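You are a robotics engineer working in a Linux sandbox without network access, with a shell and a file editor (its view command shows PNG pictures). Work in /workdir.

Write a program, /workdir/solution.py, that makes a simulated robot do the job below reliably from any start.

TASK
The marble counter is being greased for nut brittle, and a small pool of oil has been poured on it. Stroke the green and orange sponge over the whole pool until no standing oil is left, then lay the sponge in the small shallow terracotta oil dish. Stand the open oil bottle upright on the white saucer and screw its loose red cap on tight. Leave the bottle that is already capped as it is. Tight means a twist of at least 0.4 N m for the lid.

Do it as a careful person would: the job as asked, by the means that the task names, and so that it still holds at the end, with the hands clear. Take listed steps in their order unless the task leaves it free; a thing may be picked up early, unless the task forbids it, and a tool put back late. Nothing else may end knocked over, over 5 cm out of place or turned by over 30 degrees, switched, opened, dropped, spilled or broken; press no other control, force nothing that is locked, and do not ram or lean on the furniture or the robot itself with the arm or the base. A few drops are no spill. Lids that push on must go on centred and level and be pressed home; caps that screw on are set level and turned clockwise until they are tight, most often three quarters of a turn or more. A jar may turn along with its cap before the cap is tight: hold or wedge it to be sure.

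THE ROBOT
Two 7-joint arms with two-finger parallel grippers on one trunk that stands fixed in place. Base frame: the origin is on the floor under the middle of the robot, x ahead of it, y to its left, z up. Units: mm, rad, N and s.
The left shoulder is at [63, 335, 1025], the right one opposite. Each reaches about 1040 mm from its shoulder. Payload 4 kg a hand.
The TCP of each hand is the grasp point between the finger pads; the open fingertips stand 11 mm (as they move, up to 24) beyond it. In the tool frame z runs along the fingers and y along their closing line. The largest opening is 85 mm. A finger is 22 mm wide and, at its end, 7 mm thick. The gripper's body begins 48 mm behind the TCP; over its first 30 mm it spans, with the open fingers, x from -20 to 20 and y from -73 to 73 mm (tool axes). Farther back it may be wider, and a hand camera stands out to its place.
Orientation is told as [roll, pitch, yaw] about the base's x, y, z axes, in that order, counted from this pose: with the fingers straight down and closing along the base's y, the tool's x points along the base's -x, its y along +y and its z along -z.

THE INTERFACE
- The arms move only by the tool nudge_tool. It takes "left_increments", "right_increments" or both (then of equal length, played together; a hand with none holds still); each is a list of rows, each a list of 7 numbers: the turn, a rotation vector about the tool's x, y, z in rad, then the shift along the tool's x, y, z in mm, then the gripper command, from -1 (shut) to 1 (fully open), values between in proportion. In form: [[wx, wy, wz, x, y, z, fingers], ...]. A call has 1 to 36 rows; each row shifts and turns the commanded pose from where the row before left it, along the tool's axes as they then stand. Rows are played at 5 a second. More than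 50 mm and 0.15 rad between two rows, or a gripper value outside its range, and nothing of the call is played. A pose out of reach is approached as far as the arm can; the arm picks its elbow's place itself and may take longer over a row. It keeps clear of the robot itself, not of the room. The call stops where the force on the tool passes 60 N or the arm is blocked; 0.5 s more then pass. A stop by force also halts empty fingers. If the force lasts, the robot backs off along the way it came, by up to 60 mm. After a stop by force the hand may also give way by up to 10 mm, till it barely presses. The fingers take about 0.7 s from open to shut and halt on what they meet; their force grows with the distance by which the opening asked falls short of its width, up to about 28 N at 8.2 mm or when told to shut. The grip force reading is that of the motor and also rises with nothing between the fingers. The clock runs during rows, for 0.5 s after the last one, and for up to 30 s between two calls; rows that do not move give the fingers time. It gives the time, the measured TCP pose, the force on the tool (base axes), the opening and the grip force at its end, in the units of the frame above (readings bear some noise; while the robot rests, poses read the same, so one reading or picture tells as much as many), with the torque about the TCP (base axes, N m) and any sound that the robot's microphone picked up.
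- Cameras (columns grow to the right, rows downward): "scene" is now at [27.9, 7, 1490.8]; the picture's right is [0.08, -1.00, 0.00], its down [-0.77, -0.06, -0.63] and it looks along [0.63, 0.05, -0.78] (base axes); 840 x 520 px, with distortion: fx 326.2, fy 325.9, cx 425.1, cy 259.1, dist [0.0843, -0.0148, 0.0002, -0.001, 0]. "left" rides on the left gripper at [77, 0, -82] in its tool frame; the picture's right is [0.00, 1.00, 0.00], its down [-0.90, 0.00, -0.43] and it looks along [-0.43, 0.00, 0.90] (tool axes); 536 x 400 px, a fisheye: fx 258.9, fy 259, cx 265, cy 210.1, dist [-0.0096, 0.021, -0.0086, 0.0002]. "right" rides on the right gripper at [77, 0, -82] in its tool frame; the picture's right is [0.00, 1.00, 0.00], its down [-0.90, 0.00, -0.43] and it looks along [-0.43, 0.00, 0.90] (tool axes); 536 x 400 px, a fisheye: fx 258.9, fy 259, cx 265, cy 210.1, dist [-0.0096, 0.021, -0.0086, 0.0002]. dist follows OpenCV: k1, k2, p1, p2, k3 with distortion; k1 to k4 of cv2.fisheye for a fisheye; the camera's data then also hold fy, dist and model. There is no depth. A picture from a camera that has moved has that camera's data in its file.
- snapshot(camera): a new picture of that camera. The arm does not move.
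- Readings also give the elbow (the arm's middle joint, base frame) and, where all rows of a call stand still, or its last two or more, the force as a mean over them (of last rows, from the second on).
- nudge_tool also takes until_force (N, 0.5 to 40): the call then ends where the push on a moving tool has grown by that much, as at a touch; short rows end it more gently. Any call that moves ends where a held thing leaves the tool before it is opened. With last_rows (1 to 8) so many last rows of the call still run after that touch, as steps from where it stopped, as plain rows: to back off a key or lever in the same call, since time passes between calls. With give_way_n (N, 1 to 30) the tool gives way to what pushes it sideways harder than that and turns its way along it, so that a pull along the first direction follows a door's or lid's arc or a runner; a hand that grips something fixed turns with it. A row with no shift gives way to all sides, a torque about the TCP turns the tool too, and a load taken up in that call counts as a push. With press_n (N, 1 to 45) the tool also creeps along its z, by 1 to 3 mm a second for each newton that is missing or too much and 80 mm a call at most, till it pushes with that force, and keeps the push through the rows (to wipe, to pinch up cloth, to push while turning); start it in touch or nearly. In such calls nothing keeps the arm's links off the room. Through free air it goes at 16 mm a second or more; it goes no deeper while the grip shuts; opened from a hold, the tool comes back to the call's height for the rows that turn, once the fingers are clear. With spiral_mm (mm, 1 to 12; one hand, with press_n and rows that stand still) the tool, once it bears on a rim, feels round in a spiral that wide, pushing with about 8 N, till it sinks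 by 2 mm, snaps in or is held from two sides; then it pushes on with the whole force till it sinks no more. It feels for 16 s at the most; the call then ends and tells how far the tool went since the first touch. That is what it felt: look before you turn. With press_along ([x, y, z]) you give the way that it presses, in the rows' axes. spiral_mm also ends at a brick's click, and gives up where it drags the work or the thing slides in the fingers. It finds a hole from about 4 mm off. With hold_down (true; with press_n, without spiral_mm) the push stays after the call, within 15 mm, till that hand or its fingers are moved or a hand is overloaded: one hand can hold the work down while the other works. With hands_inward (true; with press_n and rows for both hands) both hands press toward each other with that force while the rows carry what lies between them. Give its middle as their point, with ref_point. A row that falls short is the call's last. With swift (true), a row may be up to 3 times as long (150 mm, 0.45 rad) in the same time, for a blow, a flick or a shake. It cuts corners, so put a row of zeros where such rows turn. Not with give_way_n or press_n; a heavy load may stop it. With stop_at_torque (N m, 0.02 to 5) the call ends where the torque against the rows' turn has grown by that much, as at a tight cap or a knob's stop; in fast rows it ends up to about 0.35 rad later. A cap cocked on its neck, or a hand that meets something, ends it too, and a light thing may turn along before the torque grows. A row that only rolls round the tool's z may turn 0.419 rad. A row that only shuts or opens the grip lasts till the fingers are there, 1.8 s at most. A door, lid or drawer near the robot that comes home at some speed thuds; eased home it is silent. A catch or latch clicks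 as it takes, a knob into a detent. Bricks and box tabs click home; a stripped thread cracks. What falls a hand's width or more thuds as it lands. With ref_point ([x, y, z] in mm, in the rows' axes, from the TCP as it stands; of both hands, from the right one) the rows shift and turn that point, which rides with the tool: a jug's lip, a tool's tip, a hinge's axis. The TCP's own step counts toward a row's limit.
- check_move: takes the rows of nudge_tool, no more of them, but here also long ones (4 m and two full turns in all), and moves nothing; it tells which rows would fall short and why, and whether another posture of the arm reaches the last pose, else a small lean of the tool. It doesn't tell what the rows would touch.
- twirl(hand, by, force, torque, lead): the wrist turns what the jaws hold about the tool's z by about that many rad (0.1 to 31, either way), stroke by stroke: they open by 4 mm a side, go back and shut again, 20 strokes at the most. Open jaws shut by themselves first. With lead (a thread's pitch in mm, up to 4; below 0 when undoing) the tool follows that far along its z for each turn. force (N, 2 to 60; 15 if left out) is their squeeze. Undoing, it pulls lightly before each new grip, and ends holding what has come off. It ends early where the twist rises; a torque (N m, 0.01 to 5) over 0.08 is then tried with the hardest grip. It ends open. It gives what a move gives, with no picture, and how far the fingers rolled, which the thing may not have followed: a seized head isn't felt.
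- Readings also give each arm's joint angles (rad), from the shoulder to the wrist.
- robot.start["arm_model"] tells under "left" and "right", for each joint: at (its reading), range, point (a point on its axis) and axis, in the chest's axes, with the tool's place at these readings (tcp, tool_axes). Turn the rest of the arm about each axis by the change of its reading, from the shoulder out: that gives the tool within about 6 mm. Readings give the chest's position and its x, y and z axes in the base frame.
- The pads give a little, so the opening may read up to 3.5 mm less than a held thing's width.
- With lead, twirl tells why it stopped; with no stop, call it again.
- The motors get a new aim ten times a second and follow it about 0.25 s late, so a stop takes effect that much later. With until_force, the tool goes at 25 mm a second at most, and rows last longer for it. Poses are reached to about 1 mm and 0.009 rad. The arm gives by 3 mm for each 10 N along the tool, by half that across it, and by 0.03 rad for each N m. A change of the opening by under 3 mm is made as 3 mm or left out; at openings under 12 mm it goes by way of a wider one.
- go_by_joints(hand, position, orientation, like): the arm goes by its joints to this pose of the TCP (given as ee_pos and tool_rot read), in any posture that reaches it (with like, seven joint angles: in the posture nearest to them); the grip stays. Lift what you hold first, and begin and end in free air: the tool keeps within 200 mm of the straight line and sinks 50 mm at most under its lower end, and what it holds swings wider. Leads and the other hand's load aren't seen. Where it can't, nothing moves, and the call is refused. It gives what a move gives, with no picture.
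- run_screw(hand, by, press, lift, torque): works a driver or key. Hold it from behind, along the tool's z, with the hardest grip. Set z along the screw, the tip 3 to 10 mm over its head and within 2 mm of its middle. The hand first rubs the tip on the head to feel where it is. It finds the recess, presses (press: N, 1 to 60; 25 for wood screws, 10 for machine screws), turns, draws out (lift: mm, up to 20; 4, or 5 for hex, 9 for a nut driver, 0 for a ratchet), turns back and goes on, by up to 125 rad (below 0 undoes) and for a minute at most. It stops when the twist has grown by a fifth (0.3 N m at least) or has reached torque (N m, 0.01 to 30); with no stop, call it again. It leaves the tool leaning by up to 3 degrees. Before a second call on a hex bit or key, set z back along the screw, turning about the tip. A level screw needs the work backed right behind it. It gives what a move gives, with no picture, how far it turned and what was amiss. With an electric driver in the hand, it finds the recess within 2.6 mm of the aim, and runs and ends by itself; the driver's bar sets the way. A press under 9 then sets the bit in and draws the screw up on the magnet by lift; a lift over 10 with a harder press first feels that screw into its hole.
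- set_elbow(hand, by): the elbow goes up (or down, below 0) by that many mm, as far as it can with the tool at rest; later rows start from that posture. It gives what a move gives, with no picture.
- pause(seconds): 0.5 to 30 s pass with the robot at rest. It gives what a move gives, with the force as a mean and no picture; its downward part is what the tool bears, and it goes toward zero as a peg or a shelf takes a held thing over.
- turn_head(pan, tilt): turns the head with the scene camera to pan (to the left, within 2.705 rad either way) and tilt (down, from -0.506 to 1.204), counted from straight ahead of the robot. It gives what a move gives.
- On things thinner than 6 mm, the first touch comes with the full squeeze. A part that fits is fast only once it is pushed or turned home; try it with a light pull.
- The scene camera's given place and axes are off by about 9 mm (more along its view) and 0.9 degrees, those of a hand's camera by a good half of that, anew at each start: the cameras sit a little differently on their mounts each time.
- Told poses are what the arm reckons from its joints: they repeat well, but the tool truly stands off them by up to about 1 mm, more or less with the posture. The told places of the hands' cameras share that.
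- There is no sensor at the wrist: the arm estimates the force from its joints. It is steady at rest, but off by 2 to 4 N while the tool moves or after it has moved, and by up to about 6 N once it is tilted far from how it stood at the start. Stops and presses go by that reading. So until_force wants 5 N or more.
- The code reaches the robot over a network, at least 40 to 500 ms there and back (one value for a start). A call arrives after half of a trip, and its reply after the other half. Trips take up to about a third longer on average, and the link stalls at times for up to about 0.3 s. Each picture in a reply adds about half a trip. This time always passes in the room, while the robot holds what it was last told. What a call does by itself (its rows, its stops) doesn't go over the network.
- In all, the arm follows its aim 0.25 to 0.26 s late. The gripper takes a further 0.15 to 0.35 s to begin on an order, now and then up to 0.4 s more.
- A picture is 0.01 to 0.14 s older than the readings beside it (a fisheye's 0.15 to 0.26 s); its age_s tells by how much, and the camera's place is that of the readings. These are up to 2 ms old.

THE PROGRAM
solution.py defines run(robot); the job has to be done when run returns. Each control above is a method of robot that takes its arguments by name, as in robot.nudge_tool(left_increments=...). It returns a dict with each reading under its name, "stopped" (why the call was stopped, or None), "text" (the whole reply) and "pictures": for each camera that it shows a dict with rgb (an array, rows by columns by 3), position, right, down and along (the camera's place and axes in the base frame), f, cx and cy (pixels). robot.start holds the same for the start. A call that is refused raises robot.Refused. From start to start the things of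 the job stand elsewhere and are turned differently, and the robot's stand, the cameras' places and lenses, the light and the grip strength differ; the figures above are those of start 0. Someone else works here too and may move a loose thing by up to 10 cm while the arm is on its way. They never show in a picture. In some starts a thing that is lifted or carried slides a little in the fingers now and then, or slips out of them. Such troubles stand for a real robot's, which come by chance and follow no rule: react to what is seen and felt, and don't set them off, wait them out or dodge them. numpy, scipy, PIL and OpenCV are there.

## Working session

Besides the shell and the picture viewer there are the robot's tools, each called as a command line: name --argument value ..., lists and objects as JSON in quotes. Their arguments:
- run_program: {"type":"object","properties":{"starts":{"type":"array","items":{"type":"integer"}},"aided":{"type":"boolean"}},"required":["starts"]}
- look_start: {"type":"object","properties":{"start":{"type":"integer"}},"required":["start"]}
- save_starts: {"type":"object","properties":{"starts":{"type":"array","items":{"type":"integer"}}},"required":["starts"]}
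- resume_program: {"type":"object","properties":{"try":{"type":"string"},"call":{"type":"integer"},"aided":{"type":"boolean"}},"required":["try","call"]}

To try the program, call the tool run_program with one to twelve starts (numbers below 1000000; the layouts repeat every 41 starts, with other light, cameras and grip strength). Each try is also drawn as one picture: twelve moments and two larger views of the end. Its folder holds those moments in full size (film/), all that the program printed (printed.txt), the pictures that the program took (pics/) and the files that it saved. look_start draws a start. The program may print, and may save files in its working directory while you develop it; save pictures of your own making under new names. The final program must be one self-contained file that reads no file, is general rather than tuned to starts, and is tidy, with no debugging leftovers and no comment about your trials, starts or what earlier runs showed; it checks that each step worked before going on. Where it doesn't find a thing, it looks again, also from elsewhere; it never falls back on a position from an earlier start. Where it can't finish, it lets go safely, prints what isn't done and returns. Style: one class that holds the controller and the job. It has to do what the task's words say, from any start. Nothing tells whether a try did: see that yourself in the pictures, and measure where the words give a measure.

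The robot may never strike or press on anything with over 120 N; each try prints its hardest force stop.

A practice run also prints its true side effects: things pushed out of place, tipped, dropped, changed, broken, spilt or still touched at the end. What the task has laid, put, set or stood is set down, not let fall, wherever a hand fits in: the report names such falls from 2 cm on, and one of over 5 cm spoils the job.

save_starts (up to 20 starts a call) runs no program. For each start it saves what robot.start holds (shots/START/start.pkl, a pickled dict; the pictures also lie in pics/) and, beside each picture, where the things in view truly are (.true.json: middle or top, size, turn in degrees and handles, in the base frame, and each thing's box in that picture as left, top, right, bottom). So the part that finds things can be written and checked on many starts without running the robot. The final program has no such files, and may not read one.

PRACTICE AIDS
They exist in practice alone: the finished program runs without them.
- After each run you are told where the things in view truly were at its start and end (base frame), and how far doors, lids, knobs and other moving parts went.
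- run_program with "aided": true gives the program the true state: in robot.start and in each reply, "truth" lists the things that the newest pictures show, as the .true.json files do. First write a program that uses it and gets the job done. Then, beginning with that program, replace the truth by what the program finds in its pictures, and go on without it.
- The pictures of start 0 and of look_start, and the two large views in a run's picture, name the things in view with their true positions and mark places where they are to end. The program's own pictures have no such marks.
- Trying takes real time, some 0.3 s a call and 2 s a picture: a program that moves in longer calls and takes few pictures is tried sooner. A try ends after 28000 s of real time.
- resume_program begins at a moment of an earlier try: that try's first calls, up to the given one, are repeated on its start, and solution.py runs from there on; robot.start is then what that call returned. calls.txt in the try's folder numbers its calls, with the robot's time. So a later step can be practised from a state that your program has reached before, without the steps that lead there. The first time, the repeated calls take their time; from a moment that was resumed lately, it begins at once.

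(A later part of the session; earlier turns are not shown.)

View /tmp/a.png

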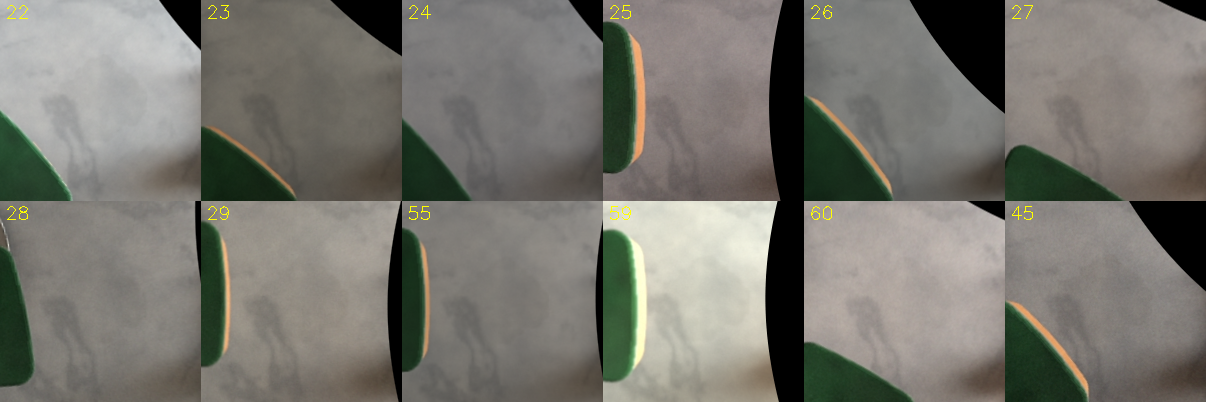

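```bash
cd /workdir/dev; ls; cat mk.sh; cat wrong.py; wc -l p*.py ../solution.py
```

```text
__pycache__
bak020
box.py
box2.py
calib.py
calib2.py
col.py
collect.py
dbg.py
ev.py
far.py
geo.py
lib.py
m1.py
mk.sh
mock.py
neck.py
off.py
oil.py
p1_head.py
p2_arm.py
p3_cam.py
p4_find.py
p5_job.py
ring.py
show.py
sp.py
steep.py
sweep.py
t.sh
tail.sh
wrong.py
x1.py
x2.py
x3.py
x4.py
x5.py
cd /workdir/dev; cat p1_head.py p2_arm.py p3_cam.py p4_find.py p5_job.py $1 > ../solution.py; python3 -m py_compile ../solution.py && wc -l ../solution.py


# ---- dev logging only
np.set_printoptions(precision=1, suppress=True, linewidth=220)
_N = {'sponge': 'polishing pad', 'dish': 'board oil dish', 'saucer': 'saucer', 'cap': 'lid', 'bottle': 'oil bottle', 'capped bottle': 'vinegar bottle', 'mortar': 'stone mortar'}


class Abort(Exception):
    pass


class Dbg(OilJob):
    searches = 0
    troubles = 0

    def search(self, name):
        self.searches += 1; self.log('SEARCH', name)
        if self.searches > 7: raise Abort('searches')
        return super().search(name)

    def recover(self):
        self.troubles += 1
        if self.troubles > 2 or self.state['time'] > 620: raise Abort('troubles')
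        return super().recover()

    n = 0
    T = {}
    rel = None

    def log(self, *a):
        print(f"[{self.n} t{self.state['time']:.0f}]", *a)

    def call(self, name, **k):
        r = super().call(name, **k)
        self.n += 1
        if self.state['time'] > 760: raise Abort('time')
        for t in r.get('truth') or []:
            key = t['name']
            if key == 'lid':
                v = self.T.get('vinegar bottle')
                if t['centre'][2] > 1100 and (v is None or np.hypot(t['centre'][0] - v['centre'][0], t['centre'][1] - v['centre'][1]) < 25): key = 'vlid'
            old = self.T.get(key)
            if old and key in _N.values() and key not in [_N.get(h) for h in self.held.values()] and np.linalg.norm(np.subtract(old['centre'], t['centre'])) > 4:
                self.log('   TRUTH', key, old['centre'], '->', t['centre'], 'tilt', t.get('tilt'), 'held', list(self.held.values()))
            self.T[key] = t
            for h, nm in self.held.items():
                if nm and _N[nm] == key:
                    rel = np.r_[self.tool(h)[1].T @ (np.array(t['centre']) - self.tool(h)[0]), t.get('tilt') or 0]
                    if self.rel is None or np.abs(rel - self.rel).max() > 2.5: self.log('   INHAND', nm, rel, 'at', t['centre']); self.rel = rel
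        if 'press_n' in k: self.log('   SPIRAL', [l[-48:] for l in r['text'].split('\n') if 'touch' in l], (r['stopped'] or '')[28:90], [(self.pose(h)[:3], self.state[h + '_ft_force']) for h in self.SIDE if h + '_increments' in k])
        if name in ('go_by_joints',): self.log('   ' + name, k['hand'], k.get('by'))
        if r.get('stopped') and 'as much as was asked' not in r['stopped'] and 'spiral_mm' not in k: self.log('   stopped:', r['stopped'][:150].replace('stopped in ', ''), [self.state[h + '_ft_force'] for h in self.SIDE if h + '_increments' in k])
        if 'sound' in r.get('text', '') or 'heard' in r.get('text', ''): self.log('   SOUND', [l for l in r['text'].split('\n') if 'sound' in l or 'heard' in l])
        return r

    def find(self, name, views, middle, within):
        p = super().find(name, views, middle, within)
        t = self.T.get(_N.get(name))
        self.log('find', name, [v['camera'][0] for v in views] if len(views) < 3 else len(views), p, 'err', None if p is None or t is None else p[:2] - t['centre'][:2])
        return p

    def calibrate(self, views, *a):
        ok = super().calibrate(views, *a); self.log('calib', views[0]['camera'], ok, self.mount[views[0]['camera']]); return ok

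    def align_head(self, *a):
        super().align_head(*a); self.log('head', self.mount['scene'], 'pestle', self.at.get('pestle'))

    def approach(self, name, plan, *a):
        def p():
            r = plan(); self.log('plan', name, r[0], r[1][:3], np.degrees(r[1][3:]), round(r[2])); return r
        return super().approach(name, p, *a)

    def grip(self, hand, o):
        w = super().grip(hand, o)
        if o < 45 or (o == 46 and not getattr(self, 'e46', 0) and not setattr(self, 'e46', 1)): self.log('grip', hand, o, '->', w, 'F', self.state[hand + '_grip_force'], self.pose(hand)[:3])
        return w

    def ahead(self, hand, v):
        a = super().ahead(hand, v)
        if self.held[hand] == 'cap' or abs(a) > 4: self.log('ahead', self.held[hand], a)
        return a

    def park(self, hand):
        try: super().park(hand)
        finally:
            e = np.subtract(self.state[hand + '_elbow'], self.rest[hand][hand + '_elbow'])
            if np.linalg.norm(e) > 60: self.log('   parked', hand, e, self.state[hand + '_joint angles'])

    def move(self, hand, *p, **k):
        try: return super().move(hand, *p, **k)
        finally:
            e = self.state[hand + '_elbow'] - self.shoulder[hand] - self.arm(hand, self.pose(hand))[1]; err = self.pose(hand) - p[-1]; q = self.state[hand + '_joint angles']
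            if e[2] < -140 or q[5] < 0.12 or (np.linalg.norm(err[:3]) > 4 and 'until_force' not in k): self.log('   ARM', hand, self.pose(hand)[:3], np.degrees(self.pose(hand)[3:]), 'err', err[:3], 'F', self.state[hand + '_ft_force'], 'elbow', e[2].round())

    def holds(self, hand):
        h = super().holds(hand)
        if self.held[hand] == 'sponge' and self.state[hand + '_grip_force'] < 4.5: self.log('HOLDS', h, self.state[hand + '_grip_force'])
        return h

    def standing_oil(self, hand):
        o = super().standing_oil(hand); self.log('oil cells', len(o)); return o

    def picture(self, c):
        v = super().picture(c)
        if 'cap' in self.held.values() or self.capped: self.log('   lid', self.T.get('lid', {}).get('centre'), 'vlid', self.T.get('vlid', {}).get('centre'), 'bottle', self.T.get('oil bottle', {}).get('centre'), self.T.get('oil bottle', {}).get('tilt'), 'pose', self.pose(c)[:3] if c != 'scene' else '')
        return v

    def feel(self, hand):
        t = super().feel(hand); o = self.other(hand); self.log('feel %.2f (%.2f %.2f) pull %.1f (%.1f)' % (t[0], self.state[hand + '_torque'][2], -self.state[o + '_torque'][2], t[1], self.state[hand + '_ft_force'][2]), self.pose(hand)[:3], 'hd %.2f' % self.pose(hand)[3]); return t

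    def put_down(self, hand, pose, **k):
        r = super().put_down(hand, pose, **k); self.log('put_down', self.held[hand], r, self.pose(hand)[:3] - pose[:3], self.state[hand + '_ft_force']); return r


class Wrong(Dbg):
    """Believes each thing to be up to 10 cm from where it is."""
    done = set()

    def spoil(self, k):
        if k in self.done: return
        self.done.add(k); at = self.at
        rg = np.random.default_rng(int(self.robot.start['left_ee_pos'][0] * 10) + len(self.done))
        R = {'pool': 35, 'sponge': 54, 'dish': 52, 'saucer': 68, 'cap': 16, 'bottle': 34, 'capped bottle': 34, 'mortar': 63}
        off = at['mortar'] - [925, -15]
        for _ in range(900):
            a = rg.uniform(0, 6.28); p = at[k][:2] + rg.uniform(50, 100) * np.array([np.cos(a), np.sin(a)]); q = p - off
            if all(np.linalg.norm(p - at[n][:2]) > R[n] + R[k] + 14 for n in R if n != k and n in at) and 345 + R[k] < q[0] < 1000 - R[k] and -110 + R[k] * .7 < q[1] < 205 - R[k]:
                self.log('SPOIL', k, at[k], '->', p); at[k] = np.r_[p, at[k][2:] + rg.uniform(-.6, .6)]; return

    def wipe_pool(self): self.spoil('sponge'); super().wipe_pool()
    def lay_sponge(self): self.spoil('dish'); super().lay_sponge()
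    def stand_bottle(self): self.spoil('bottle'); self.spoil('saucer'); super().stand_bottle()
    def cap_bottle(self): self.spoil('cap'); super().cap_bottle()


def run(robot):
    import traceback
    try:
        Wrong(robot).run()
    except Exception:
        traceback.print_exc(file=__import__('sys').stdout)
    print(' ' * 3000)
    62 p1_head.py
   276 p2_arm.py
   142 p3_cam.py
   142 p4_find.py
   571 p5_job.py
  1335 ../solution.py
  2528 total
```

```bash
cd /workdir/dev; cat p1_head.py p2_arm.py
```

```text
"""Wipe up the pool of oil, lay the sponge in the dish, stand the bottle on the saucer and cap it.

Lengths are in mm and angles in rad. A hand's pose is (x, y, z, heading, lean): the fingers lean
from straight down toward the heading, close along a level line, and the camera is on top.
"""
from itertools import combinations, product

import cv2
import numpy as np
from scipy.optimize import least_squares
from scipy.spatial.transform import Rotation

rad = np.radians


class OilJob:
    """The controller of the two arms and their cameras, and the job that it does with them."""

    COUNTER = 930.0
    SPONGE = np.array([90.0, 60.0, 32.0])
    DISH_RADIUS, DISH_HEIGHT = 52.0, 22.0
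    SAUCER_RADIUS, SAUCER_HEIGHT, SAUCER_FLOOR = 68.0, 17.0, 5.0
    CAP_RADIUS, CAP_HEIGHT = 16.0, 16.0
    BOTTLE_RADIUS, BOTTLE_HEIGHT = 34.0, 198.0
    RING_RADIUS, RING_HEIGHT = 14.5, 181.0
    MORTAR_RADIUS, MORTAR_HEIGHT = 62.0, 116.0
    PESTLE_REACH, PESTLE_HEIGHT = 90.0, 189.0
    PITCH = 3.3
    STROKE, TIGHT = 1.7, 0.68

    # For each thing that is carried: how high over its foot it is held, how far beyond the TCP,
    # and the opening of the fingers on the way to it and in the grip.
    GRIP_HEIGHT = {"sponge": 22.0, "bottle": 182.0, "cap": 9.0}
    GRIP_DEPTH = {"sponge": 11.0, "bottle": 0.0, "cap": 17.0}
    READY = {"sponge": 85.0, "bottle": 54.0, "cap": 58.0}
    SHUT = {"sponge": 44.0, "bottle": 0.0, "cap": 0.0}

    OPEN = 85.0
    LIFT = 36.0
    BLOCKED = 1e5
    CAMERA = np.array([77.0, 0.0, -82.0])
    WRIST_TO_TCP = 310.0
    UPPER_ARM, FOREARM = 421.0, 314.0
    MAST_RADIUS = 120.0
    SIDE = {"left": 1.0, "right": -1.0}

    def __init__(self, robot):
        self.robot = robot
        self.state = dict(robot.start)
        chest = np.array(robot.start["chest position"])
        self.shoulder = {hand: chest + robot.start["arm_model"][hand]["point"][1] for hand in self.SIDE}
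        self.opening = {hand: self.OPEN for hand in self.SIDE}
        self.heading = {hand: -side * np.pi for hand, side in self.SIDE.items()}
        self.held = {hand: None for hand in self.SIDE}
        self.mount = {camera: np.zeros(6) for camera in ("left", "right", "scene")}
        self.rest = {}
        self.at = {}
        self.floor = {}
        self.middle = np.array([520.0, -20.0])
        self.taken_from = None
        self.capped = False

    # ------------------------------------------------------------------ arms

    def call(self, name, **arguments):
        """Use one of the robot's controls and keep its readings."""
        reply = getattr(self.robot, name)(**arguments)
        self.state.update(reply)
        return reply

    @staticmethod
    def check(condition, trouble):
        if not condition:
            raise RuntimeError(trouble)

    @staticmethod
    def axes(poses):
        """The tool's axes, as columns, for one pose or many."""
        heading, lean = poses[..., 3], poses[..., 4]
        c, s, cl, sl = np.cos(heading), np.sin(heading), np.cos(lean), np.sin(lean)
        columns = [(c * cl, s * cl, sl), (s, -c, 0 * c), (c * sl, s * sl, -cl)]
        return np.stack([np.stack(column, -1) for column in columns], -1)

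    def tool(self, hand):
        """The measured place and axes of a hand."""
        turn = Rotation.from_euler("xyz", self.state[hand + "_tool_rot"]).as_matrix()
        return np.array(self.state[hand + "_ee_pos"]), turn @ np.diag([-1.0, 1.0, -1.0])

    def pose(self, hand):
        place, axes = self.tool(hand)
        heading = np.arctan2(axes[0, 1], -axes[1, 1])
        heading += 2 * np.pi * np.round((self.heading[hand] - heading) / (2 * np.pi))
        return np.r_[place, heading, np.arctan2(axes[2, 0], -axes[2, 2])]

    def width(self, hand):
        return self.state[hand + "_grip_width"]

    @staticmethod
    def other(hand):
        return "left" if hand == "right" else "right"

    def backed(self, poses, distance):
        """Poses drawn back along their fingers."""
        return np.concatenate([poses[..., :3] - distance * self.axes(poses)[..., 2], poses[..., 3:]], -1)

    @staticmethod
    def way(pose):
        """The level direction of a pose's heading."""
        return np.array([np.cos(pose[3]), np.sin(pose[3])])

    @staticmethod
    def raised(poses, height):
        return poses + [0, 0, height, 0, 0]

    def move(self, hand, *poses, step=35.0, turn=0.13, tolerance=12.0, **options):
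        """Move in straight lines through the poses. Returns whether a stop in the options ended it."""
        place, axes = self.tool(hand)
        last = self.pose(hand)
        fingers = 2 * self.opening[hand] / self.OPEN - 1
        rows, headings = [], []
        for pose in poses:
            change = pose - last
            count = int(max(np.linalg.norm(change[:3]) / step, np.linalg.norm(change[3:]) / turn)) + 1
            for between in np.linspace(last, pose, count + 1)[1:]:
                spin = Rotation.from_matrix(axes.T @ self.axes(between)).as_rotvec()
                spin *= 0.148 / max(0.148, np.linalg.norm(spin))
                rows.append([*spin.tolist(), *(axes.T @ (between[:3] - place)).tolist(), fingers])
                headings.append(between[3])
                place, axes = between[:3], axes @ Rotation.from_rotvec(spin).as_matrix()
            last = pose
        for first in range(0, len(rows), 36):
            part = slice(first, first + 36)
            stopped = self.call("nudge_tool", **{hand + "_increments": rows[part]}, **options)["stopped"]
            self.heading[hand] = np.mean(headings[part]) if stopped else headings[part][-1]
            if stopped:
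                self.check(options, f"the {hand} hand was stopped: {stopped}")
                return True
        error = np.linalg.norm(self.pose(hand)[:3] - last[:3])
        self.check(error < tolerance, f"the {hand} hand fell short of its aim")
        return False

    def settle(self, hand, pose, tolerance=0.8):
        """Take out what is left of a move's error."""
        for _ in range(2):
            error = pose - self.pose(hand)
            if np.linalg.norm(error[:3]) < tolerance and np.abs(error[3:]).max() < 0.01:
                return
            self.move(hand, pose, step=10)

    def grip(self, hand, opening):
        """Drive the fingers to an opening and return the width at which they stand."""
        self.opening[hand] = opening
        row = [0, 0, 0, 0, 0, 0, 2 * opening / self.OPEN - 1]
        self.call("nudge_tool", **{hand + "_increments": [row] * 3})
        return self.width(hand)

    # ------------------------------------------------------------------ reach and room

    def arm(self, hand, poses):
        """Where the wrist and the elbow are, from the shoulder, for poses reached with the elbow up."""
        wrist = poses[..., :3] - self.WRIST_TO_TCP * self.axes(poses)[..., 2] - self.shoulder[hand]
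        length = np.linalg.norm(wrist, axis=-1, keepdims=True)
        line = wrist / length
        up = [0, 0, 1] - line * line[..., 2:]
        up /= np.linalg.norm(up, axis=-1, keepdims=True) + 1e-9
        cosine = np.clip((length**2 + self.FOREARM**2 - self.UPPER_ARM**2) / (2 * length * self.FOREARM), -1, 1)
        return wrist, wrist - self.FOREARM * (line * cosine - up * np.sqrt(1 - cosine**2))

    def reach(self, hand, poses):
        """How far, roughly in mm, the poses lie inside of what the arm reaches with ease.

        It has to pass the head's mast, and a straight wrist would make the elbow swing out.
        """
        wrist, elbow = self.arm(hand, poses)
        length, level, shoulder = np.linalg.norm(wrist, axis=-1), wrist[..., :2], self.shoulder[hand][:2]
        nearest = (-(level @ shoulder) / (level**2).sum(-1)).clip(0, 1)
        to_mast = np.linalg.norm(shoulder + nearest[..., None] * level, axis=-1) - self.MAST_RADIUS
        bend = np.arccos(np.clip(((wrist - elbow) * self.axes(poses)[..., 2]).sum(-1) / self.FOREARM, -1, 1))
        twist = np.abs(poses[..., 3] - np.arctan2(level[..., 1], level[..., 0]))
        angles = np.min([rad(114) - bend, bend - rad(16), rad(155) - twist], axis=0)
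        return np.min([724 - length, length - 285, to_mast, 300 * angles], axis=0)

    def hand_balls(self, opening):
        """Balls (x, y, z, radius) in the tool's axes that together enclose a hand."""
        half, tip = opening / 2, 24 - 13 * (opening / self.OPEN) ** 3
        balls = [(0, 0, -112, 43)] + [(0, 0, -z, 49) for z in (155, 190, 230, 270, 310)]
        balls += [(77, 0, -92, 26), (45, 0, -100, 26)]
        for side in (-1, 1):
            balls += [(x, side * (half + 3), tip - z, 7) for x in (-6, 6) for z in (6, 18)]
            balls += [(0, side * (half + 9), tip - 36, 15), (0, side * (0.5 * half + 32), -42, 19)]
            balls += [(0, side * 53, -66, 22), (0, side * 20, -68, 22), (58, side * 24, -155, 27)]
            balls += [(-40, side * 8, -z, 17) for z in (94, 110)]
        return np.array(balls, float)

    def balls_at(self, poses, opening):
        """The middles, in the base frame, and the radii of a hand's balls."""
        balls = self.hand_balls(opening)
        return poses[..., None, :3] + balls[:, :3] @ np.swapaxes(self.axes(poses), -1, -2), balls[:, 3]

    def shape(self, name):
        """Upright cylinders (ahead, radius, top, bottom) that together enclose a thing, from its foot."""
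        bottle = [(0, self.BOTTLE_RADIUS, 132, 0), (0, 26, 149, 132), (0, 16, self.BOTTLE_HEIGHT + 4, 149)]
        return {
            "bottle": bottle,
            "capped bottle": bottle,
            "mortar": [(0, self.MORTAR_RADIUS + 3, self.MORTAR_HEIGHT + 3, 0)],
            "pestle": [(0, 22, self.PESTLE_HEIGHT + 19, 0), (-35, 20, self.PESTLE_HEIGHT - 22, 0)],
            "dish": [(0, self.DISH_RADIUS, self.DISH_HEIGHT, 0)],
            "saucer": [(0, self.SAUCER_RADIUS, self.SAUCER_HEIGHT, 0)],
            "cap": [(0, self.CAP_RADIUS, self.CAP_HEIGHT, 0)],
            "sponge": [(ahead, 38, self.SPONGE[2], 0) for ahead in (-21, 21)],
            "pool": [],
        }[name]

    def posts(self, hand, ignore):
        """Upright cylinders (x, y, radius, top, bottom) round the things and the other hand."""
        posts, other = [], self.other(hand)
        for name, place in self.at.items():
            if name not in ignore and name != self.held[hand]:
                floor = self.floor.get(name, self.COUNTER)
                if name == self.held[other]:
                    grip = self.backed(self.pose(other), -self.GRIP_DEPTH[name])
                    place, floor = grip[[0, 1, 3]], grip[2] - self.GRIP_HEIGHT[name]
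                way = np.array([np.cos(place[-1]), np.sin(place[-1])])
                posts += [(*(place[:2] + ahead * way), radius, floor + top, floor + bottom)
                          for ahead, radius, top, bottom in self.shape(name)]
        centres, radii = self.balls_at(self.pose(other), self.width(other))
        posts += [(x, y, r, z + r, z - r) for (x, y, z), r in zip(centres, radii) if r > 21]
        return np.array(posts)

    def room(self, hand, poses, ignore=(), opening=None, load=None):
        """The gap between a hand at these poses, with its load, and all that stands around.

        Beyond the farthest things there is taken to be a wall, and to their left the hob.
        """
        x, y, radius, top, bottom = np.float32(self.posts(hand, (*ignore, load))).T
        wall = max(place[0] + (75 if name == "mortar" else 46) for name, place in self.at.items())
        hob, hob_top = max(place[1] for place in self.at.values()) + 70, self.COUNTER + 50

        def gap(centres, ball):
            cx, cy, cz = np.moveaxis(np.float32(centres), -1, 0)[..., None]
            aside, above = np.sqrt((cx - x) ** 2 + (cy - y) ** 2) - radius, np.maximum(cz - top, bottom - cz)
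            to_posts = np.where((aside > 0) & (above > 0), np.sqrt(aside**2 + above**2), np.maximum(aside, above))
            to_room = np.minimum(wall - cx, np.maximum(hob - cy, cz - hob_top))
            return (np.minimum(to_posts, to_room).min(-1) - ball).min(-1)

        least = gap(*self.balls_at(poses, self.opening[hand] if opening is None else opening))
        if load:
            foot = self.backed(poses, -self.GRIP_DEPTH[load])[..., :3] - [0, 0, self.GRIP_HEIGHT[load]]
            for ahead, wide, _, low in self.shape(load):
                cx = foot[..., :1] + ahead * np.cos(poses[..., 3:4])
                cy = foot[..., 1:2] + ahead * np.sin(poses[..., 3:4])
                to_posts = np.maximum(np.hypot(cx - x, cy - y) - radius - wide, foot[..., 2:] + low - top)
                to_room = np.minimum(wall - cx - wide, np.maximum(hob - cy - wide, foot[..., 2:] + low - hob_top))
                least = np.minimum(least, np.minimum(to_posts, to_room).min(-1))
        return least

    def fan(self, point, depth, headings, leans):
        """Poses, by lean and heading, that have a point at some depth beyond the TCP."""
        heading, lean = np.meshgrid(headings, leans)
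        poses = np.stack(np.broadcast_arrays(*point, heading, lean), -1)
        return self.backed(poses, depth)

    def merit(self, hand, stages, **scene):
        """How well a hand can go through the stages, each an array of poses: below 0 where it can't."""
        stages = np.array(stages)
        room, reach = self.room(hand, stages, **scene).min(0) - 4, self.reach(hand, stages).min(0)
        return np.where(np.minimum(room, reach) < 0, np.minimum(room, reach) - 100,
                        100 + room.clip(None, 30) + 0.3 * reach.clip(None, 50))

    @staticmethod
    def best(poses, merits):
        index = np.unravel_index(merits.argmax(), merits.shape)
        return poses[index], merits[index]

    def route(self, hand, start, goal, load):
        """Poses by way of which a hand gets clear of all things to a goal, and the cost of that way.

        The best of some plain detours is bettered by random changes. A load keeps its lean and stays low.
        """
        ends, random = np.array([start, goal]), np.random.default_rng(0)
        lowest = ends[:, 2].min()
        least_room = min(4, self.room(hand, ends, load=load).min() - 1.5)
        least_reach = min(0, self.reach(hand, ends).min() - 3)

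        def costs(tries):
            corners = np.insert(tries, [0, 3], ends, axis=1)
            poses = np.linspace(corners[:, :-1], corners[:, 1:], 14, axis=2)
            room, reach = self.room(hand, poses, load=load), self.reach(hand, poses)
            legs = np.linalg.norm(np.diff(corners, axis=1) * [1, 1, 1, 100, 100], axis=-1)
            toll = 1 + 0.04 * (28 - room).clip(0) ** 2 + (0.02 * (poses[..., 2] - lowest) if load else 0)
            short = np.maximum(least_room - room, least_reach - reach).clip(0).max((1, 2))
            return (legs * toll.mean(-1)).sum(-1) + self.BLOCKED * (short > 0) + 1e3 * short

        vias = np.linspace(start, goal, 5)[1:4]
        cost = costs(vias[None])[0]
        if cost < 1.02 * np.linalg.norm((goal - start) * [1, 1, 1, 100, 100]) + 20:
            return vias, cost
        along, detours = start + np.array([0, 0.05, 0.6])[:, None] * (goal - start), [vias]
        gradual, steep = [[0.3, 0.5], [1, 1], [1, 0.5]], [[0, 1], [1, 1], [1, 1]]
        for up, aside, shares in product((0, 40, 70, 100, 150, 200), range(-150, 151, 50), (gradual, steep)):
            detours.append(along + np.array(shares) @ [[0, aside, 0, 0, 0], [0, 0, up, 0, 0]])
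        detours = np.array(detours)
        spread, results = np.array([90, 90, 50, 0.4, 0 if load else 0.25]), []
        for vias in detours[np.argsort(costs(detours))[:2]]:
            for scale in np.geomspace(1, 0.1, 9):
                changes = random.standard_normal((60, 3, 5)) * (random.random((60, 3, 1)) < 0.5)
                tries = np.concatenate([[vias], vias + scale * spread * changes])
                tries[..., 2] = tries[..., 2].clip(lowest, None)
                vias, gain = self.best(tries, -costs(tries))
            results.append((vias, -gain))
        return min(results, key=lambda result: result[1])

    def travel(self, hand, goal, **options):
        """Go to a pose with the elbow up, clear of all things."""
        vias, cost = self.route(hand, self.pose(hand), goal, self.held[hand])
        self.check(cost < self.BLOCKED, f"the {hand} hand has no free way")
        sag = (self.shoulder[hand] + self.arm(hand, self.pose(hand))[1] - self.state[hand + "_elbow"])[2]
        if sag > 30:
            self.call("set_elbow", hand=hand, by=float(sag + 20))
        self.move(hand, *vias, goal, step=20 if self.held[hand] else 35, **options)

    def home(self, hand):
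        side = self.SIDE[hand]
        return np.array([330, side * 400, 1240, -side * rad(50), rad(20)])

    def is_home(self, hand):
        return np.linalg.norm((self.pose(hand) - self.home(hand))[:3]) < 20

    def park(self, hand):
        """Take an empty hand out of the way and out of the head's view, and put its arm in its first posture."""
        if not self.is_home(hand):
            self.travel(hand, self.home(hand), tolerance=150)
        rest = self.rest[hand]
        astray = np.linalg.norm(np.subtract(self.state[hand + "_elbow"], rest[hand + "_elbow"])) > 110
        if astray or self.state[hand + "_joint angles"][5] < 0 or not self.is_home(hand):
            self.call("go_by_joints", hand=hand, position=rest[hand + "_ee_pos"],
                      orientation=rest[hand + "_tool_rot"], like=rest[hand + "_joint angles"])
```

```bash
cd /workdir/dev; cat p3_cam.py p4_find.py
```

```text
    # ------------------------------------------------------------------ cameras

    def picture(self, camera):
        """A new picture, once the arms are still."""
        self.call("pause", seconds=0.5)
        raw = self.call("snapshot", camera=camera)["pictures"][camera]
        return self.prepare(camera, raw, self.state.get(camera + "_grip_width"))

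    @staticmethod
    def prepare(camera, raw, opening):
        """Add to a picture its tints: log red/green, green/blue and brightness, against the marble's."""
        log = np.log(cv2.GaussianBlur(raw["rgb"].astype(np.float32), (0, 0), 0.6) + 6)
        tint = np.dstack([log[..., 0] - log[..., 1], log[..., 1] - log[..., 2], log[..., 1]])
        rows, columns = np.indices(tint.shape[:2])
        across, down = np.abs(columns - raw["cx"]), rows - raw["cy"]
        clear = np.ones(tint.shape[:2], bool)
        if camera != "scene":
            fingers = (down > 22) & (across > 1.1 * opening - 16) | (down > 150)
            clear = ~fingers & (np.hypot(across, down) < 262)
        samples = tint[clear & (tint[..., 2] > np.median(tint[clear][:, 2]) - 0.3)][::7]
        white = np.array([0.02, 0.04, 0.0])
        for spread in (0.12, 0.06, 0.05):
            white = np.median(samples[np.abs(samples - white)[:, :2].max(1) < spread], axis=0)
        return dict(raw, camera=camera, tint=np.float32(tint - white), clear=clear)

    def eye(self, view, mount=None):
        """The place and axes of the camera that took a picture, with its mount's error taken out."""
        mount = self.mount[view["camera"]] if mount is None else mount
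        axes = np.array([view["right"], view["down"], view["along"]]).T
        return view["position"] + axes @ mount[:3], axes @ Rotation.from_rotvec(mount[3:] / 200).as_matrix()

    def project(self, view, points, mount=None):
        """The pixels (column, row) at which points show."""
        place, axes = self.eye(view, mount)
        x, y, z = np.moveaxis((np.asarray(points, float) - place) @ axes, -1, 0)
        k = view["dist"]
        if view["model"] == "fisheye":
            aside = np.hypot(x, y) + 1e-9
            angle = np.arctan2(aside, z)
            scale = angle * np.polyval([*k[::-1], 1], np.minimum(angle, 1.3) ** 2) / aside
            x, y = x * scale, y * scale
        else:
            x, y = x / np.maximum(z, 1), y / np.maximum(z, 1)
            square = np.minimum(x * x + y * y, 3)
            scale = np.polyval([k[4], k[1], k[0], 1], square) + 2 * (k[2] * y + k[3] * x)
            x, y = x * scale + k[3] * square, y * scale + k[2] * square
        return np.stack([view["f"] * x + view["cx"], view["fy"] * y + view["cy"]], -1)

    def rays(self, view, pixels, mount=None):
        """The place of a hand's camera and the directions in which it sees these pixels."""
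        place, axes = self.eye(view, mount)
        flat = (np.asarray(pixels, float) - [view["cx"], view["cy"]]) / [view["f"], view["fy"]]
        angle = bent = np.linalg.norm(flat, axis=-1, keepdims=True) + 1e-9
        for _ in range(4):
            angle = bent / np.polyval([*view["dist"][::-1], 1], angle**2)
        return place, np.concatenate([flat * np.sin(angle) / bent, np.cos(angle)], -1) @ axes.T

    def sample(self, view, points):
        """The tints at which rows and columns of points show, and whether they are in clear view."""
        pixels = self.project(view, points).astype(np.float32)
        seen = cv2.remap(view["clear"].astype(np.uint8), pixels, None, cv2.INTER_NEAREST)
        return cv2.remap(view["tint"], pixels, None, cv2.INTER_LINEAR, borderMode=cv2.BORDER_REPLICATE), seen > 0

    @staticmethod
    def grid(middle, half, step):
        """The x and y of a square patch of the counter, as an array of rows, columns and 2."""
        line = np.arange(-half, half + step / 2, step)
        return np.stack(np.meshgrid(middle[0] + line, middle[1] + line, indexing="ij"), -1)

    def layer(self, view, grid, z):
        """The picture as if all in it lay in the level plane at z, seen from straight above."""
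        return self.sample(view, np.dstack([grid, np.full(grid.shape[:2], z)]))

    @staticmethod
    def colour(tint, name):
        """Where tints are of a named colour."""
        rg, gb, light = np.moveaxis(tint, -1, 0)
        tests = {
            "marble": lambda: (np.abs(rg) < 0.11) & (np.abs(gb) < 0.11) & (light > -0.8),
            "oil film": lambda: (np.abs(rg) < 0.09) & (gb > 0.11) & (gb < 0.4) & (light > -0.6),
            "deep oil": lambda: (rg > -0.05) & (rg < 0.35) & (gb > 0.6),
            "soaked": lambda: (rg > 0.1) & (rg < 0.5) & (gb > 0.6),
            "green": lambda: (rg < -0.27) & (gb > 0.18),
            "orange": lambda: (rg > 0.2) & (rg < 0.62) & (gb > 0.3) & (gb > 0.9 * rg) & (light > -0.9),
            "terracotta": lambda: (rg > 0.33) & (rg < 0.8) & (gb > 0.12) & (gb < 0.9 * rg),
            "red": lambda: (rg > 0.48) & (gb < 0.38 * rg),
            "brown": lambda: (rg > 0.14) & (rg < 0.5) & (gb > 0.16) & (light < -0.45),
            "dark": lambda: (np.abs(rg) < 0.25) & (light < -0.85) | (light < -1.5),
            "glass": lambda: (rg > -0.25) & (rg < 0.2) & (gb > 0.12) & (light < 0.1),
        }
        return tests[name]()

    def calibrate(self, views, middle, bare):
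        """Find a hand camera's error of mount: the marble's veins have to agree in all its views."""
        camera, grid, half = views[0]["camera"], self.grid(middle, 190, 1.0), 12
        for search in (22, 4):
            veins = [self.veins(view, grid, bare(grid)) for view in views]
            pairs = []
            for a, b in combinations(range(len(views)), 2):
                shared = cv2.erode((veins[a][1] & veins[b][1]).astype(np.uint8), np.ones((2 * half + 1,) * 2))
                edge = half + search + 1
                shared[:edge] = shared[-edge:] = shared[:, :edge] = shared[:, -edge:] = 0
                corners = cv2.goodFeaturesToTrack(veins[a][0], 50, 0.001, 10, mask=shared, blockSize=15)
                found = [(grid[i, j], self.match(veins[a][0], veins[b][0], i, j, half, search))
                         for j, i in ([] if corners is None else corners[:, 0].astype(int))]
                points = np.array([[*xy, self.COUNTER, *(xy + shift), self.COUNTER]
                                   for xy, shift in found if shift is not None]).reshape(-1, 6)
                pairs.append((views[a], self.project(views[a], points[:, :3]),
                              views[b], self.project(views[b], points[:, 3:])))

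            def misfit(mount):
                errors = [0.15 * mount]
                for first, first_pixels, second, second_pixels in pairs:
                    place, rays = self.rays(first, first_pixels, mount)
                    points = place + rays * (self.COUNTER - place[2]) / rays[:, 2:]
                    errors.append((self.project(second, points, mount) - second_pixels).ravel())
                return np.concatenate(errors)

            for scale in (3.0, 0.7):
                self.mount[camera] = least_squares(misfit, self.mount[camera], loss="cauchy", f_scale=scale).x
        errors = np.abs(misfit(self.mount[camera]))
        return (errors < 1).sum() > 120 and np.median(errors) < 0.7

    def veins(self, view, grid, bare):
        """The fine pattern of the bare counter in a picture, and where it shows."""
        tint, seen = self.layer(view, grid, self.COUNTER)
        seen = seen & bare & self.colour(tint, "marble")
        light, weight = tint[..., 2], seen.astype(np.float32)
        around = cv2.GaussianBlur(light * weight, (0, 0), 6) / (cv2.GaussianBlur(weight, (0, 0), 6) + 1e-6)
        return np.clip(cv2.GaussianBlur(light, (0, 0), 1) - around, -0.08, 0.08) * weight, seen

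    @staticmethod
    def match(first, second, i, j, half, search):
        """How far the patch about a cell of the first pattern is shifted in the second, or None."""
        wide = half + search
        fit = cv2.matchTemplate(second[i - wide:i + wide + 1, j - wide:j + wide + 1],
                                first[i - half:i + half + 1, j - half:j + half + 1], cv2.TM_CCOEFF_NORMED)
        k, m = np.unravel_index(fit.argmax(), fit.shape)
        if fit[k, m] < 0.7 or min(k, m) == 0 or max(k, m) == 2 * search:
            return None
        fine = [(c - a) / (2 * (2 * b - a - c) + 1e-9) for a, b, c in (fit[k - 1:k + 2, m], fit[k, m - 1:m + 2])]
        return np.array([k, m]) - search + fine

    # ------------------------------------------------------------------ finding things

    @staticmethod
    def spread(field, grid, radius, weights):
        """For each cell, the mean of a field about it, with weights by distance and bearing."""
        step = grid[1, 0, 0] - grid[0, 0, 0]
        line = np.arange(-int(radius / step) - 2, int(radius / step) + 3) * step
        x, y = np.meshgrid(line, line, indexing="ij")
        kernel = weights(np.hypot(x, y), np.arctan2(y, x), step)
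        return cv2.filter2D(np.float32(field), -1, np.float32(kernel / np.abs(kernel).sum()),
                            borderType=cv2.BORDER_CONSTANT)

    @staticmethod
    def facing(view, grid):
        """The bearing from a patch of the counter toward a camera."""
        return np.arctan2(*(view["position"][:2] - grid.mean((0, 1)))[::-1])

    def cover(self, view, grid, z, colours, radius, inner=0.0, flanks=False):
        """For each cell, the share of a level disc or ring about it that shows in one of the colours."""
        tint, seen = self.layer(view, grid, z)
        mask = seen & np.any([self.colour(tint, name) for name in colours], axis=0)
        toward, widest = self.facing(view, grid), 0.5 if flanks else 2

        def weights(r, bearing, step):
            return ((radius - r) / step + 0.5).clip(0, 1) * (r >= inner) * (np.abs(np.cos(bearing - toward)) < widest)

        return self.spread(mask, grid, radius, weights)

    def rim(self, view, grid, z, channel, radius, contrast):
        """For each cell, the share of a level circle about it along which an edge runs in one tint."""
        tint, seen = self.layer(view, grid, z)
        step = grid[1, 0, 0] - grid[0, 0, 0]
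        along_x, along_y = np.gradient(cv2.GaussianBlur(tint[..., channel], (0, 0), 1.2 / step), step)
        edges = seen * (along_x + 1j * along_y) ** 2 / (along_x**2 + along_y**2 + contrast**2)
        parts = [self.spread(field, grid, radius + 4, lambda r, a, _: wave(2 * a) * np.exp(-((r - radius) / 1.8) ** 2))
                 for field, wave in ((edges.real, np.cos), (edges.imag, np.sin))]
        return (sum(parts) * 2 / np.pi).clip(0)

    def collar(self, view, grid, z):
        """For each cell, how clearly a thin red ring shows about it, round a neck of glass.

        Seen aslant its near side shows. From straight above it shows all round, but the oil fills it.
        """
        tint, seen = self.layer(view, grid, z)
        red = (tint[..., 0] - 0.6 * (tint[..., 1] - 0.25).clip(0)).clip(-0.05, 1) * seen
        middles = self.facing(view, grid) + np.array([-1.1, 0, 1.1, 2.4, -2.4])

        def arcs(radius):
            return np.array([self.spread(red, grid, radius + 4, lambda r, a, _: (np.cos(a - middle) > 0.8)
                                         * np.exp(-((r - radius) / 1.6) ** 2)) for middle in middles])

        inside, on, outside = (arcs(self.RING_RADIUS + out) for out in (-7, 0, 7))
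        neck = (1.5 * self.cover(view, grid, z + 9, ["glass", "dark"], 9)).clip(0, 1)
        shoulder = (1.6 * self.cover(view, grid, z - 41, ["glass", "brown"], 22)).clip(0, 1)
        body = (1.6 * self.cover(view, grid, z - 55, ["glass", "brown"], 33, inner=25)).clip(0, 1)
        aslant = np.sqrt((on - np.maximum(inside, outside)).clip(0) * neck * shoulder)[:3].mean(0)
        from_above = np.sqrt((on - arcs(self.RING_RADIUS + 4)).clip(0) * body).mean(0)
        steep = np.linalg.norm(grid - view["position"][:2], axis=-1) < 0.3 * (view["position"][2] - z)
        return np.maximum(aslant, from_above * steep)

    def likeness(self, name, view, grid):
        """For each cell, how well the picture fits the thing standing there: about 1 for a clear fit."""
        floor = self.floor.get(name, self.COUNTER)

        def cover(height, radius, *colours, gain=1.0, **shape):
            return (gain * self.cover(view, grid, floor + height, colours, radius, **shape)).clip(0, 1)

        def rim(height, radius, channel, contrast):
            return self.rim(view, grid, floor + height, channel, radius, contrast)

        def red_cap(base):
            ends = cover(base, self.CAP_RADIUS, "red") + cover(base + self.CAP_HEIGHT, self.CAP_RADIUS, "red")
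            beside = cover(base + self.CAP_HEIGHT / 2, 28, "red", inner=20, flanks=True)
            return ends / 2 - 2 * (beside + cover(base + self.CAP_HEIGHT / 2, 44, "red", inner=36))

        if name == "pool":
            return (cover(0, 24, "oil film") * cover(0, 62, "marble", gain=1.2, inner=46)) ** 2
        if name == "saucer":
            outer = rim(self.SAUCER_HEIGHT, self.SAUCER_RADIUS - 0.5, 2, 0.008)
            well = rim(14, 49, 2, 0.005) + rim(self.SAUCER_FLOOR, 37, 2, 0.005)
            white = cover(self.SAUCER_HEIGHT, self.SAUCER_RADIUS, "marble", gain=1.6, inner=36)
            return 1.25 * np.sqrt(outer * well) * white
        if name == "dish":
            filled = cover(self.DISH_HEIGHT, self.DISH_RADIUS, "terracotta", "deep oil", gain=1.5)
            return 1.3 * rim(self.DISH_HEIGHT, self.DISH_RADIUS, 0, 0.02) * filled
        if name == "cap":
            return red_cap(0)
        if name == "cap on bottle" or name == "bottle" and self.capped:
            return red_cap(self.COUNTER + self.SAUCER_FLOOR + self.BOTTLE_HEIGHT - 12 - floor)
        if name == "capped bottle":
            return red_cap(self.RING_HEIGHT + 2) * cover(150, 14, "glass", gain=1.5)
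        if name == "bottle":
            return 1.35 * self.collar(view, grid, floor + self.RING_HEIGHT)
        bowl = cover(self.MORTAR_HEIGHT, self.MORTAR_RADIUS, "dark", "brown") * cover(60, 45, "dark", "glass")
        alone = 1 - cover(85, 110, "dark", inner=80, flanks=True)
        return 1.6 * np.sqrt(rim(self.MORTAR_HEIGHT, self.MORTAR_RADIUS, 2, 0.03)) * bowl * alone

    def find(self, name, views, middle, within):
        """The place of a thing that is within some distance of a point, or None if it doesn't show.

        Right at that point, where it is expected, a poorer fit will do.
        """
        if name == "sponge":
            return self.find_sponge(views, middle, within)
        for step in (2.0, 1.0):
            grid = self.grid(middle, within + (130 if name == "mortar" else 75), step)
            scores = np.array([self.likeness(name, view, grid) for view in views])
            distance = np.abs(grid - middle[:2]).max(-1)
            scores *= (distance <= within) * np.where(distance <= 14, 1.25, 1)
            total = (scores.clip(0) ** 2).sum(0)
            i, j = np.unravel_index(total.argmax(), total.shape)
            if scores[:, i, j].max() < 0.55:
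                return None
            weights = (total - 0.85 * total[i, j]).clip(0) * (np.linalg.norm(grid - grid[i, j], axis=-1) < 16)
            middle, within = np.tensordot(weights, grid, 2) / weights.sum(), 14
        return middle

    def find_sponge(self, views, middle, within):
        """The middle and the heading of the sponge's upper face, or None if it doesn't show whole."""
        grid, fits = self.grid(middle, within + 60, 1.0), []
        for view, colour in product(views, ("green", "soaked", "orange")):
            tint, seen = self.layer(view, grid, self.floor.get("sponge", self.COUNTER) + self.SPONGE[2] - 2)
            face = cv2.morphologyEx(np.uint8(seen & self.colour(tint, colour)), cv2.MORPH_OPEN, np.ones((5, 5)))
            for outline in cv2.findContours(face, cv2.RETR_EXTERNAL, cv2.CHAIN_APPROX_NONE)[0]:
                corners = cv2.boxPoints(cv2.minAreaRect(outline))[:, ::-1] + grid[0, 0]
                long, short = sorted(np.diff(corners[:3], axis=0), key=np.linalg.norm, reverse=True)
                size = np.linalg.norm([long, short], axis=1)
                misfit = np.abs(size - self.SPONGE[:2]).max() + 30 * (1 - cv2.contourArea(outline) / (size.prod() + 1))
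                fits.append((misfit, *corners.mean(0), np.arctan2(long[1], long[0])))
        return np.array(min(fits)[1:]) if fits and min(fits)[0] < 13 else None

    def find_pestle(self, views):
        """Where the end of the pestle stands out of the mortar, and toward which bearing."""
        bearings = np.linspace(-np.pi, np.pi, 72, endpoint=False)
        ways = np.stack([np.cos(bearings), np.sin(bearings), 0 * bearings], -1)
        foot = np.r_[self.at["mortar"], self.COUNTER + 55]
        ends = foot + ways * self.PESTLE_REACH + [0, 0, self.PESTLE_HEIGHT - 55]
        points = np.linspace(0.55 * ends + 0.45 * foot, ends, 12, axis=1)
        shares = [self.colour(self.sample(view, points)[0], "brown").mean(1) for view in views]
        score = cv2.GaussianBlur(np.tile(np.mean(shares, axis=0), 3), (1, 9), 2).ravel()[72:144]
        return np.r_[ends[score.argmax(), :2], bearings[score.argmax()]] if score.max() > 0.3 else None
```

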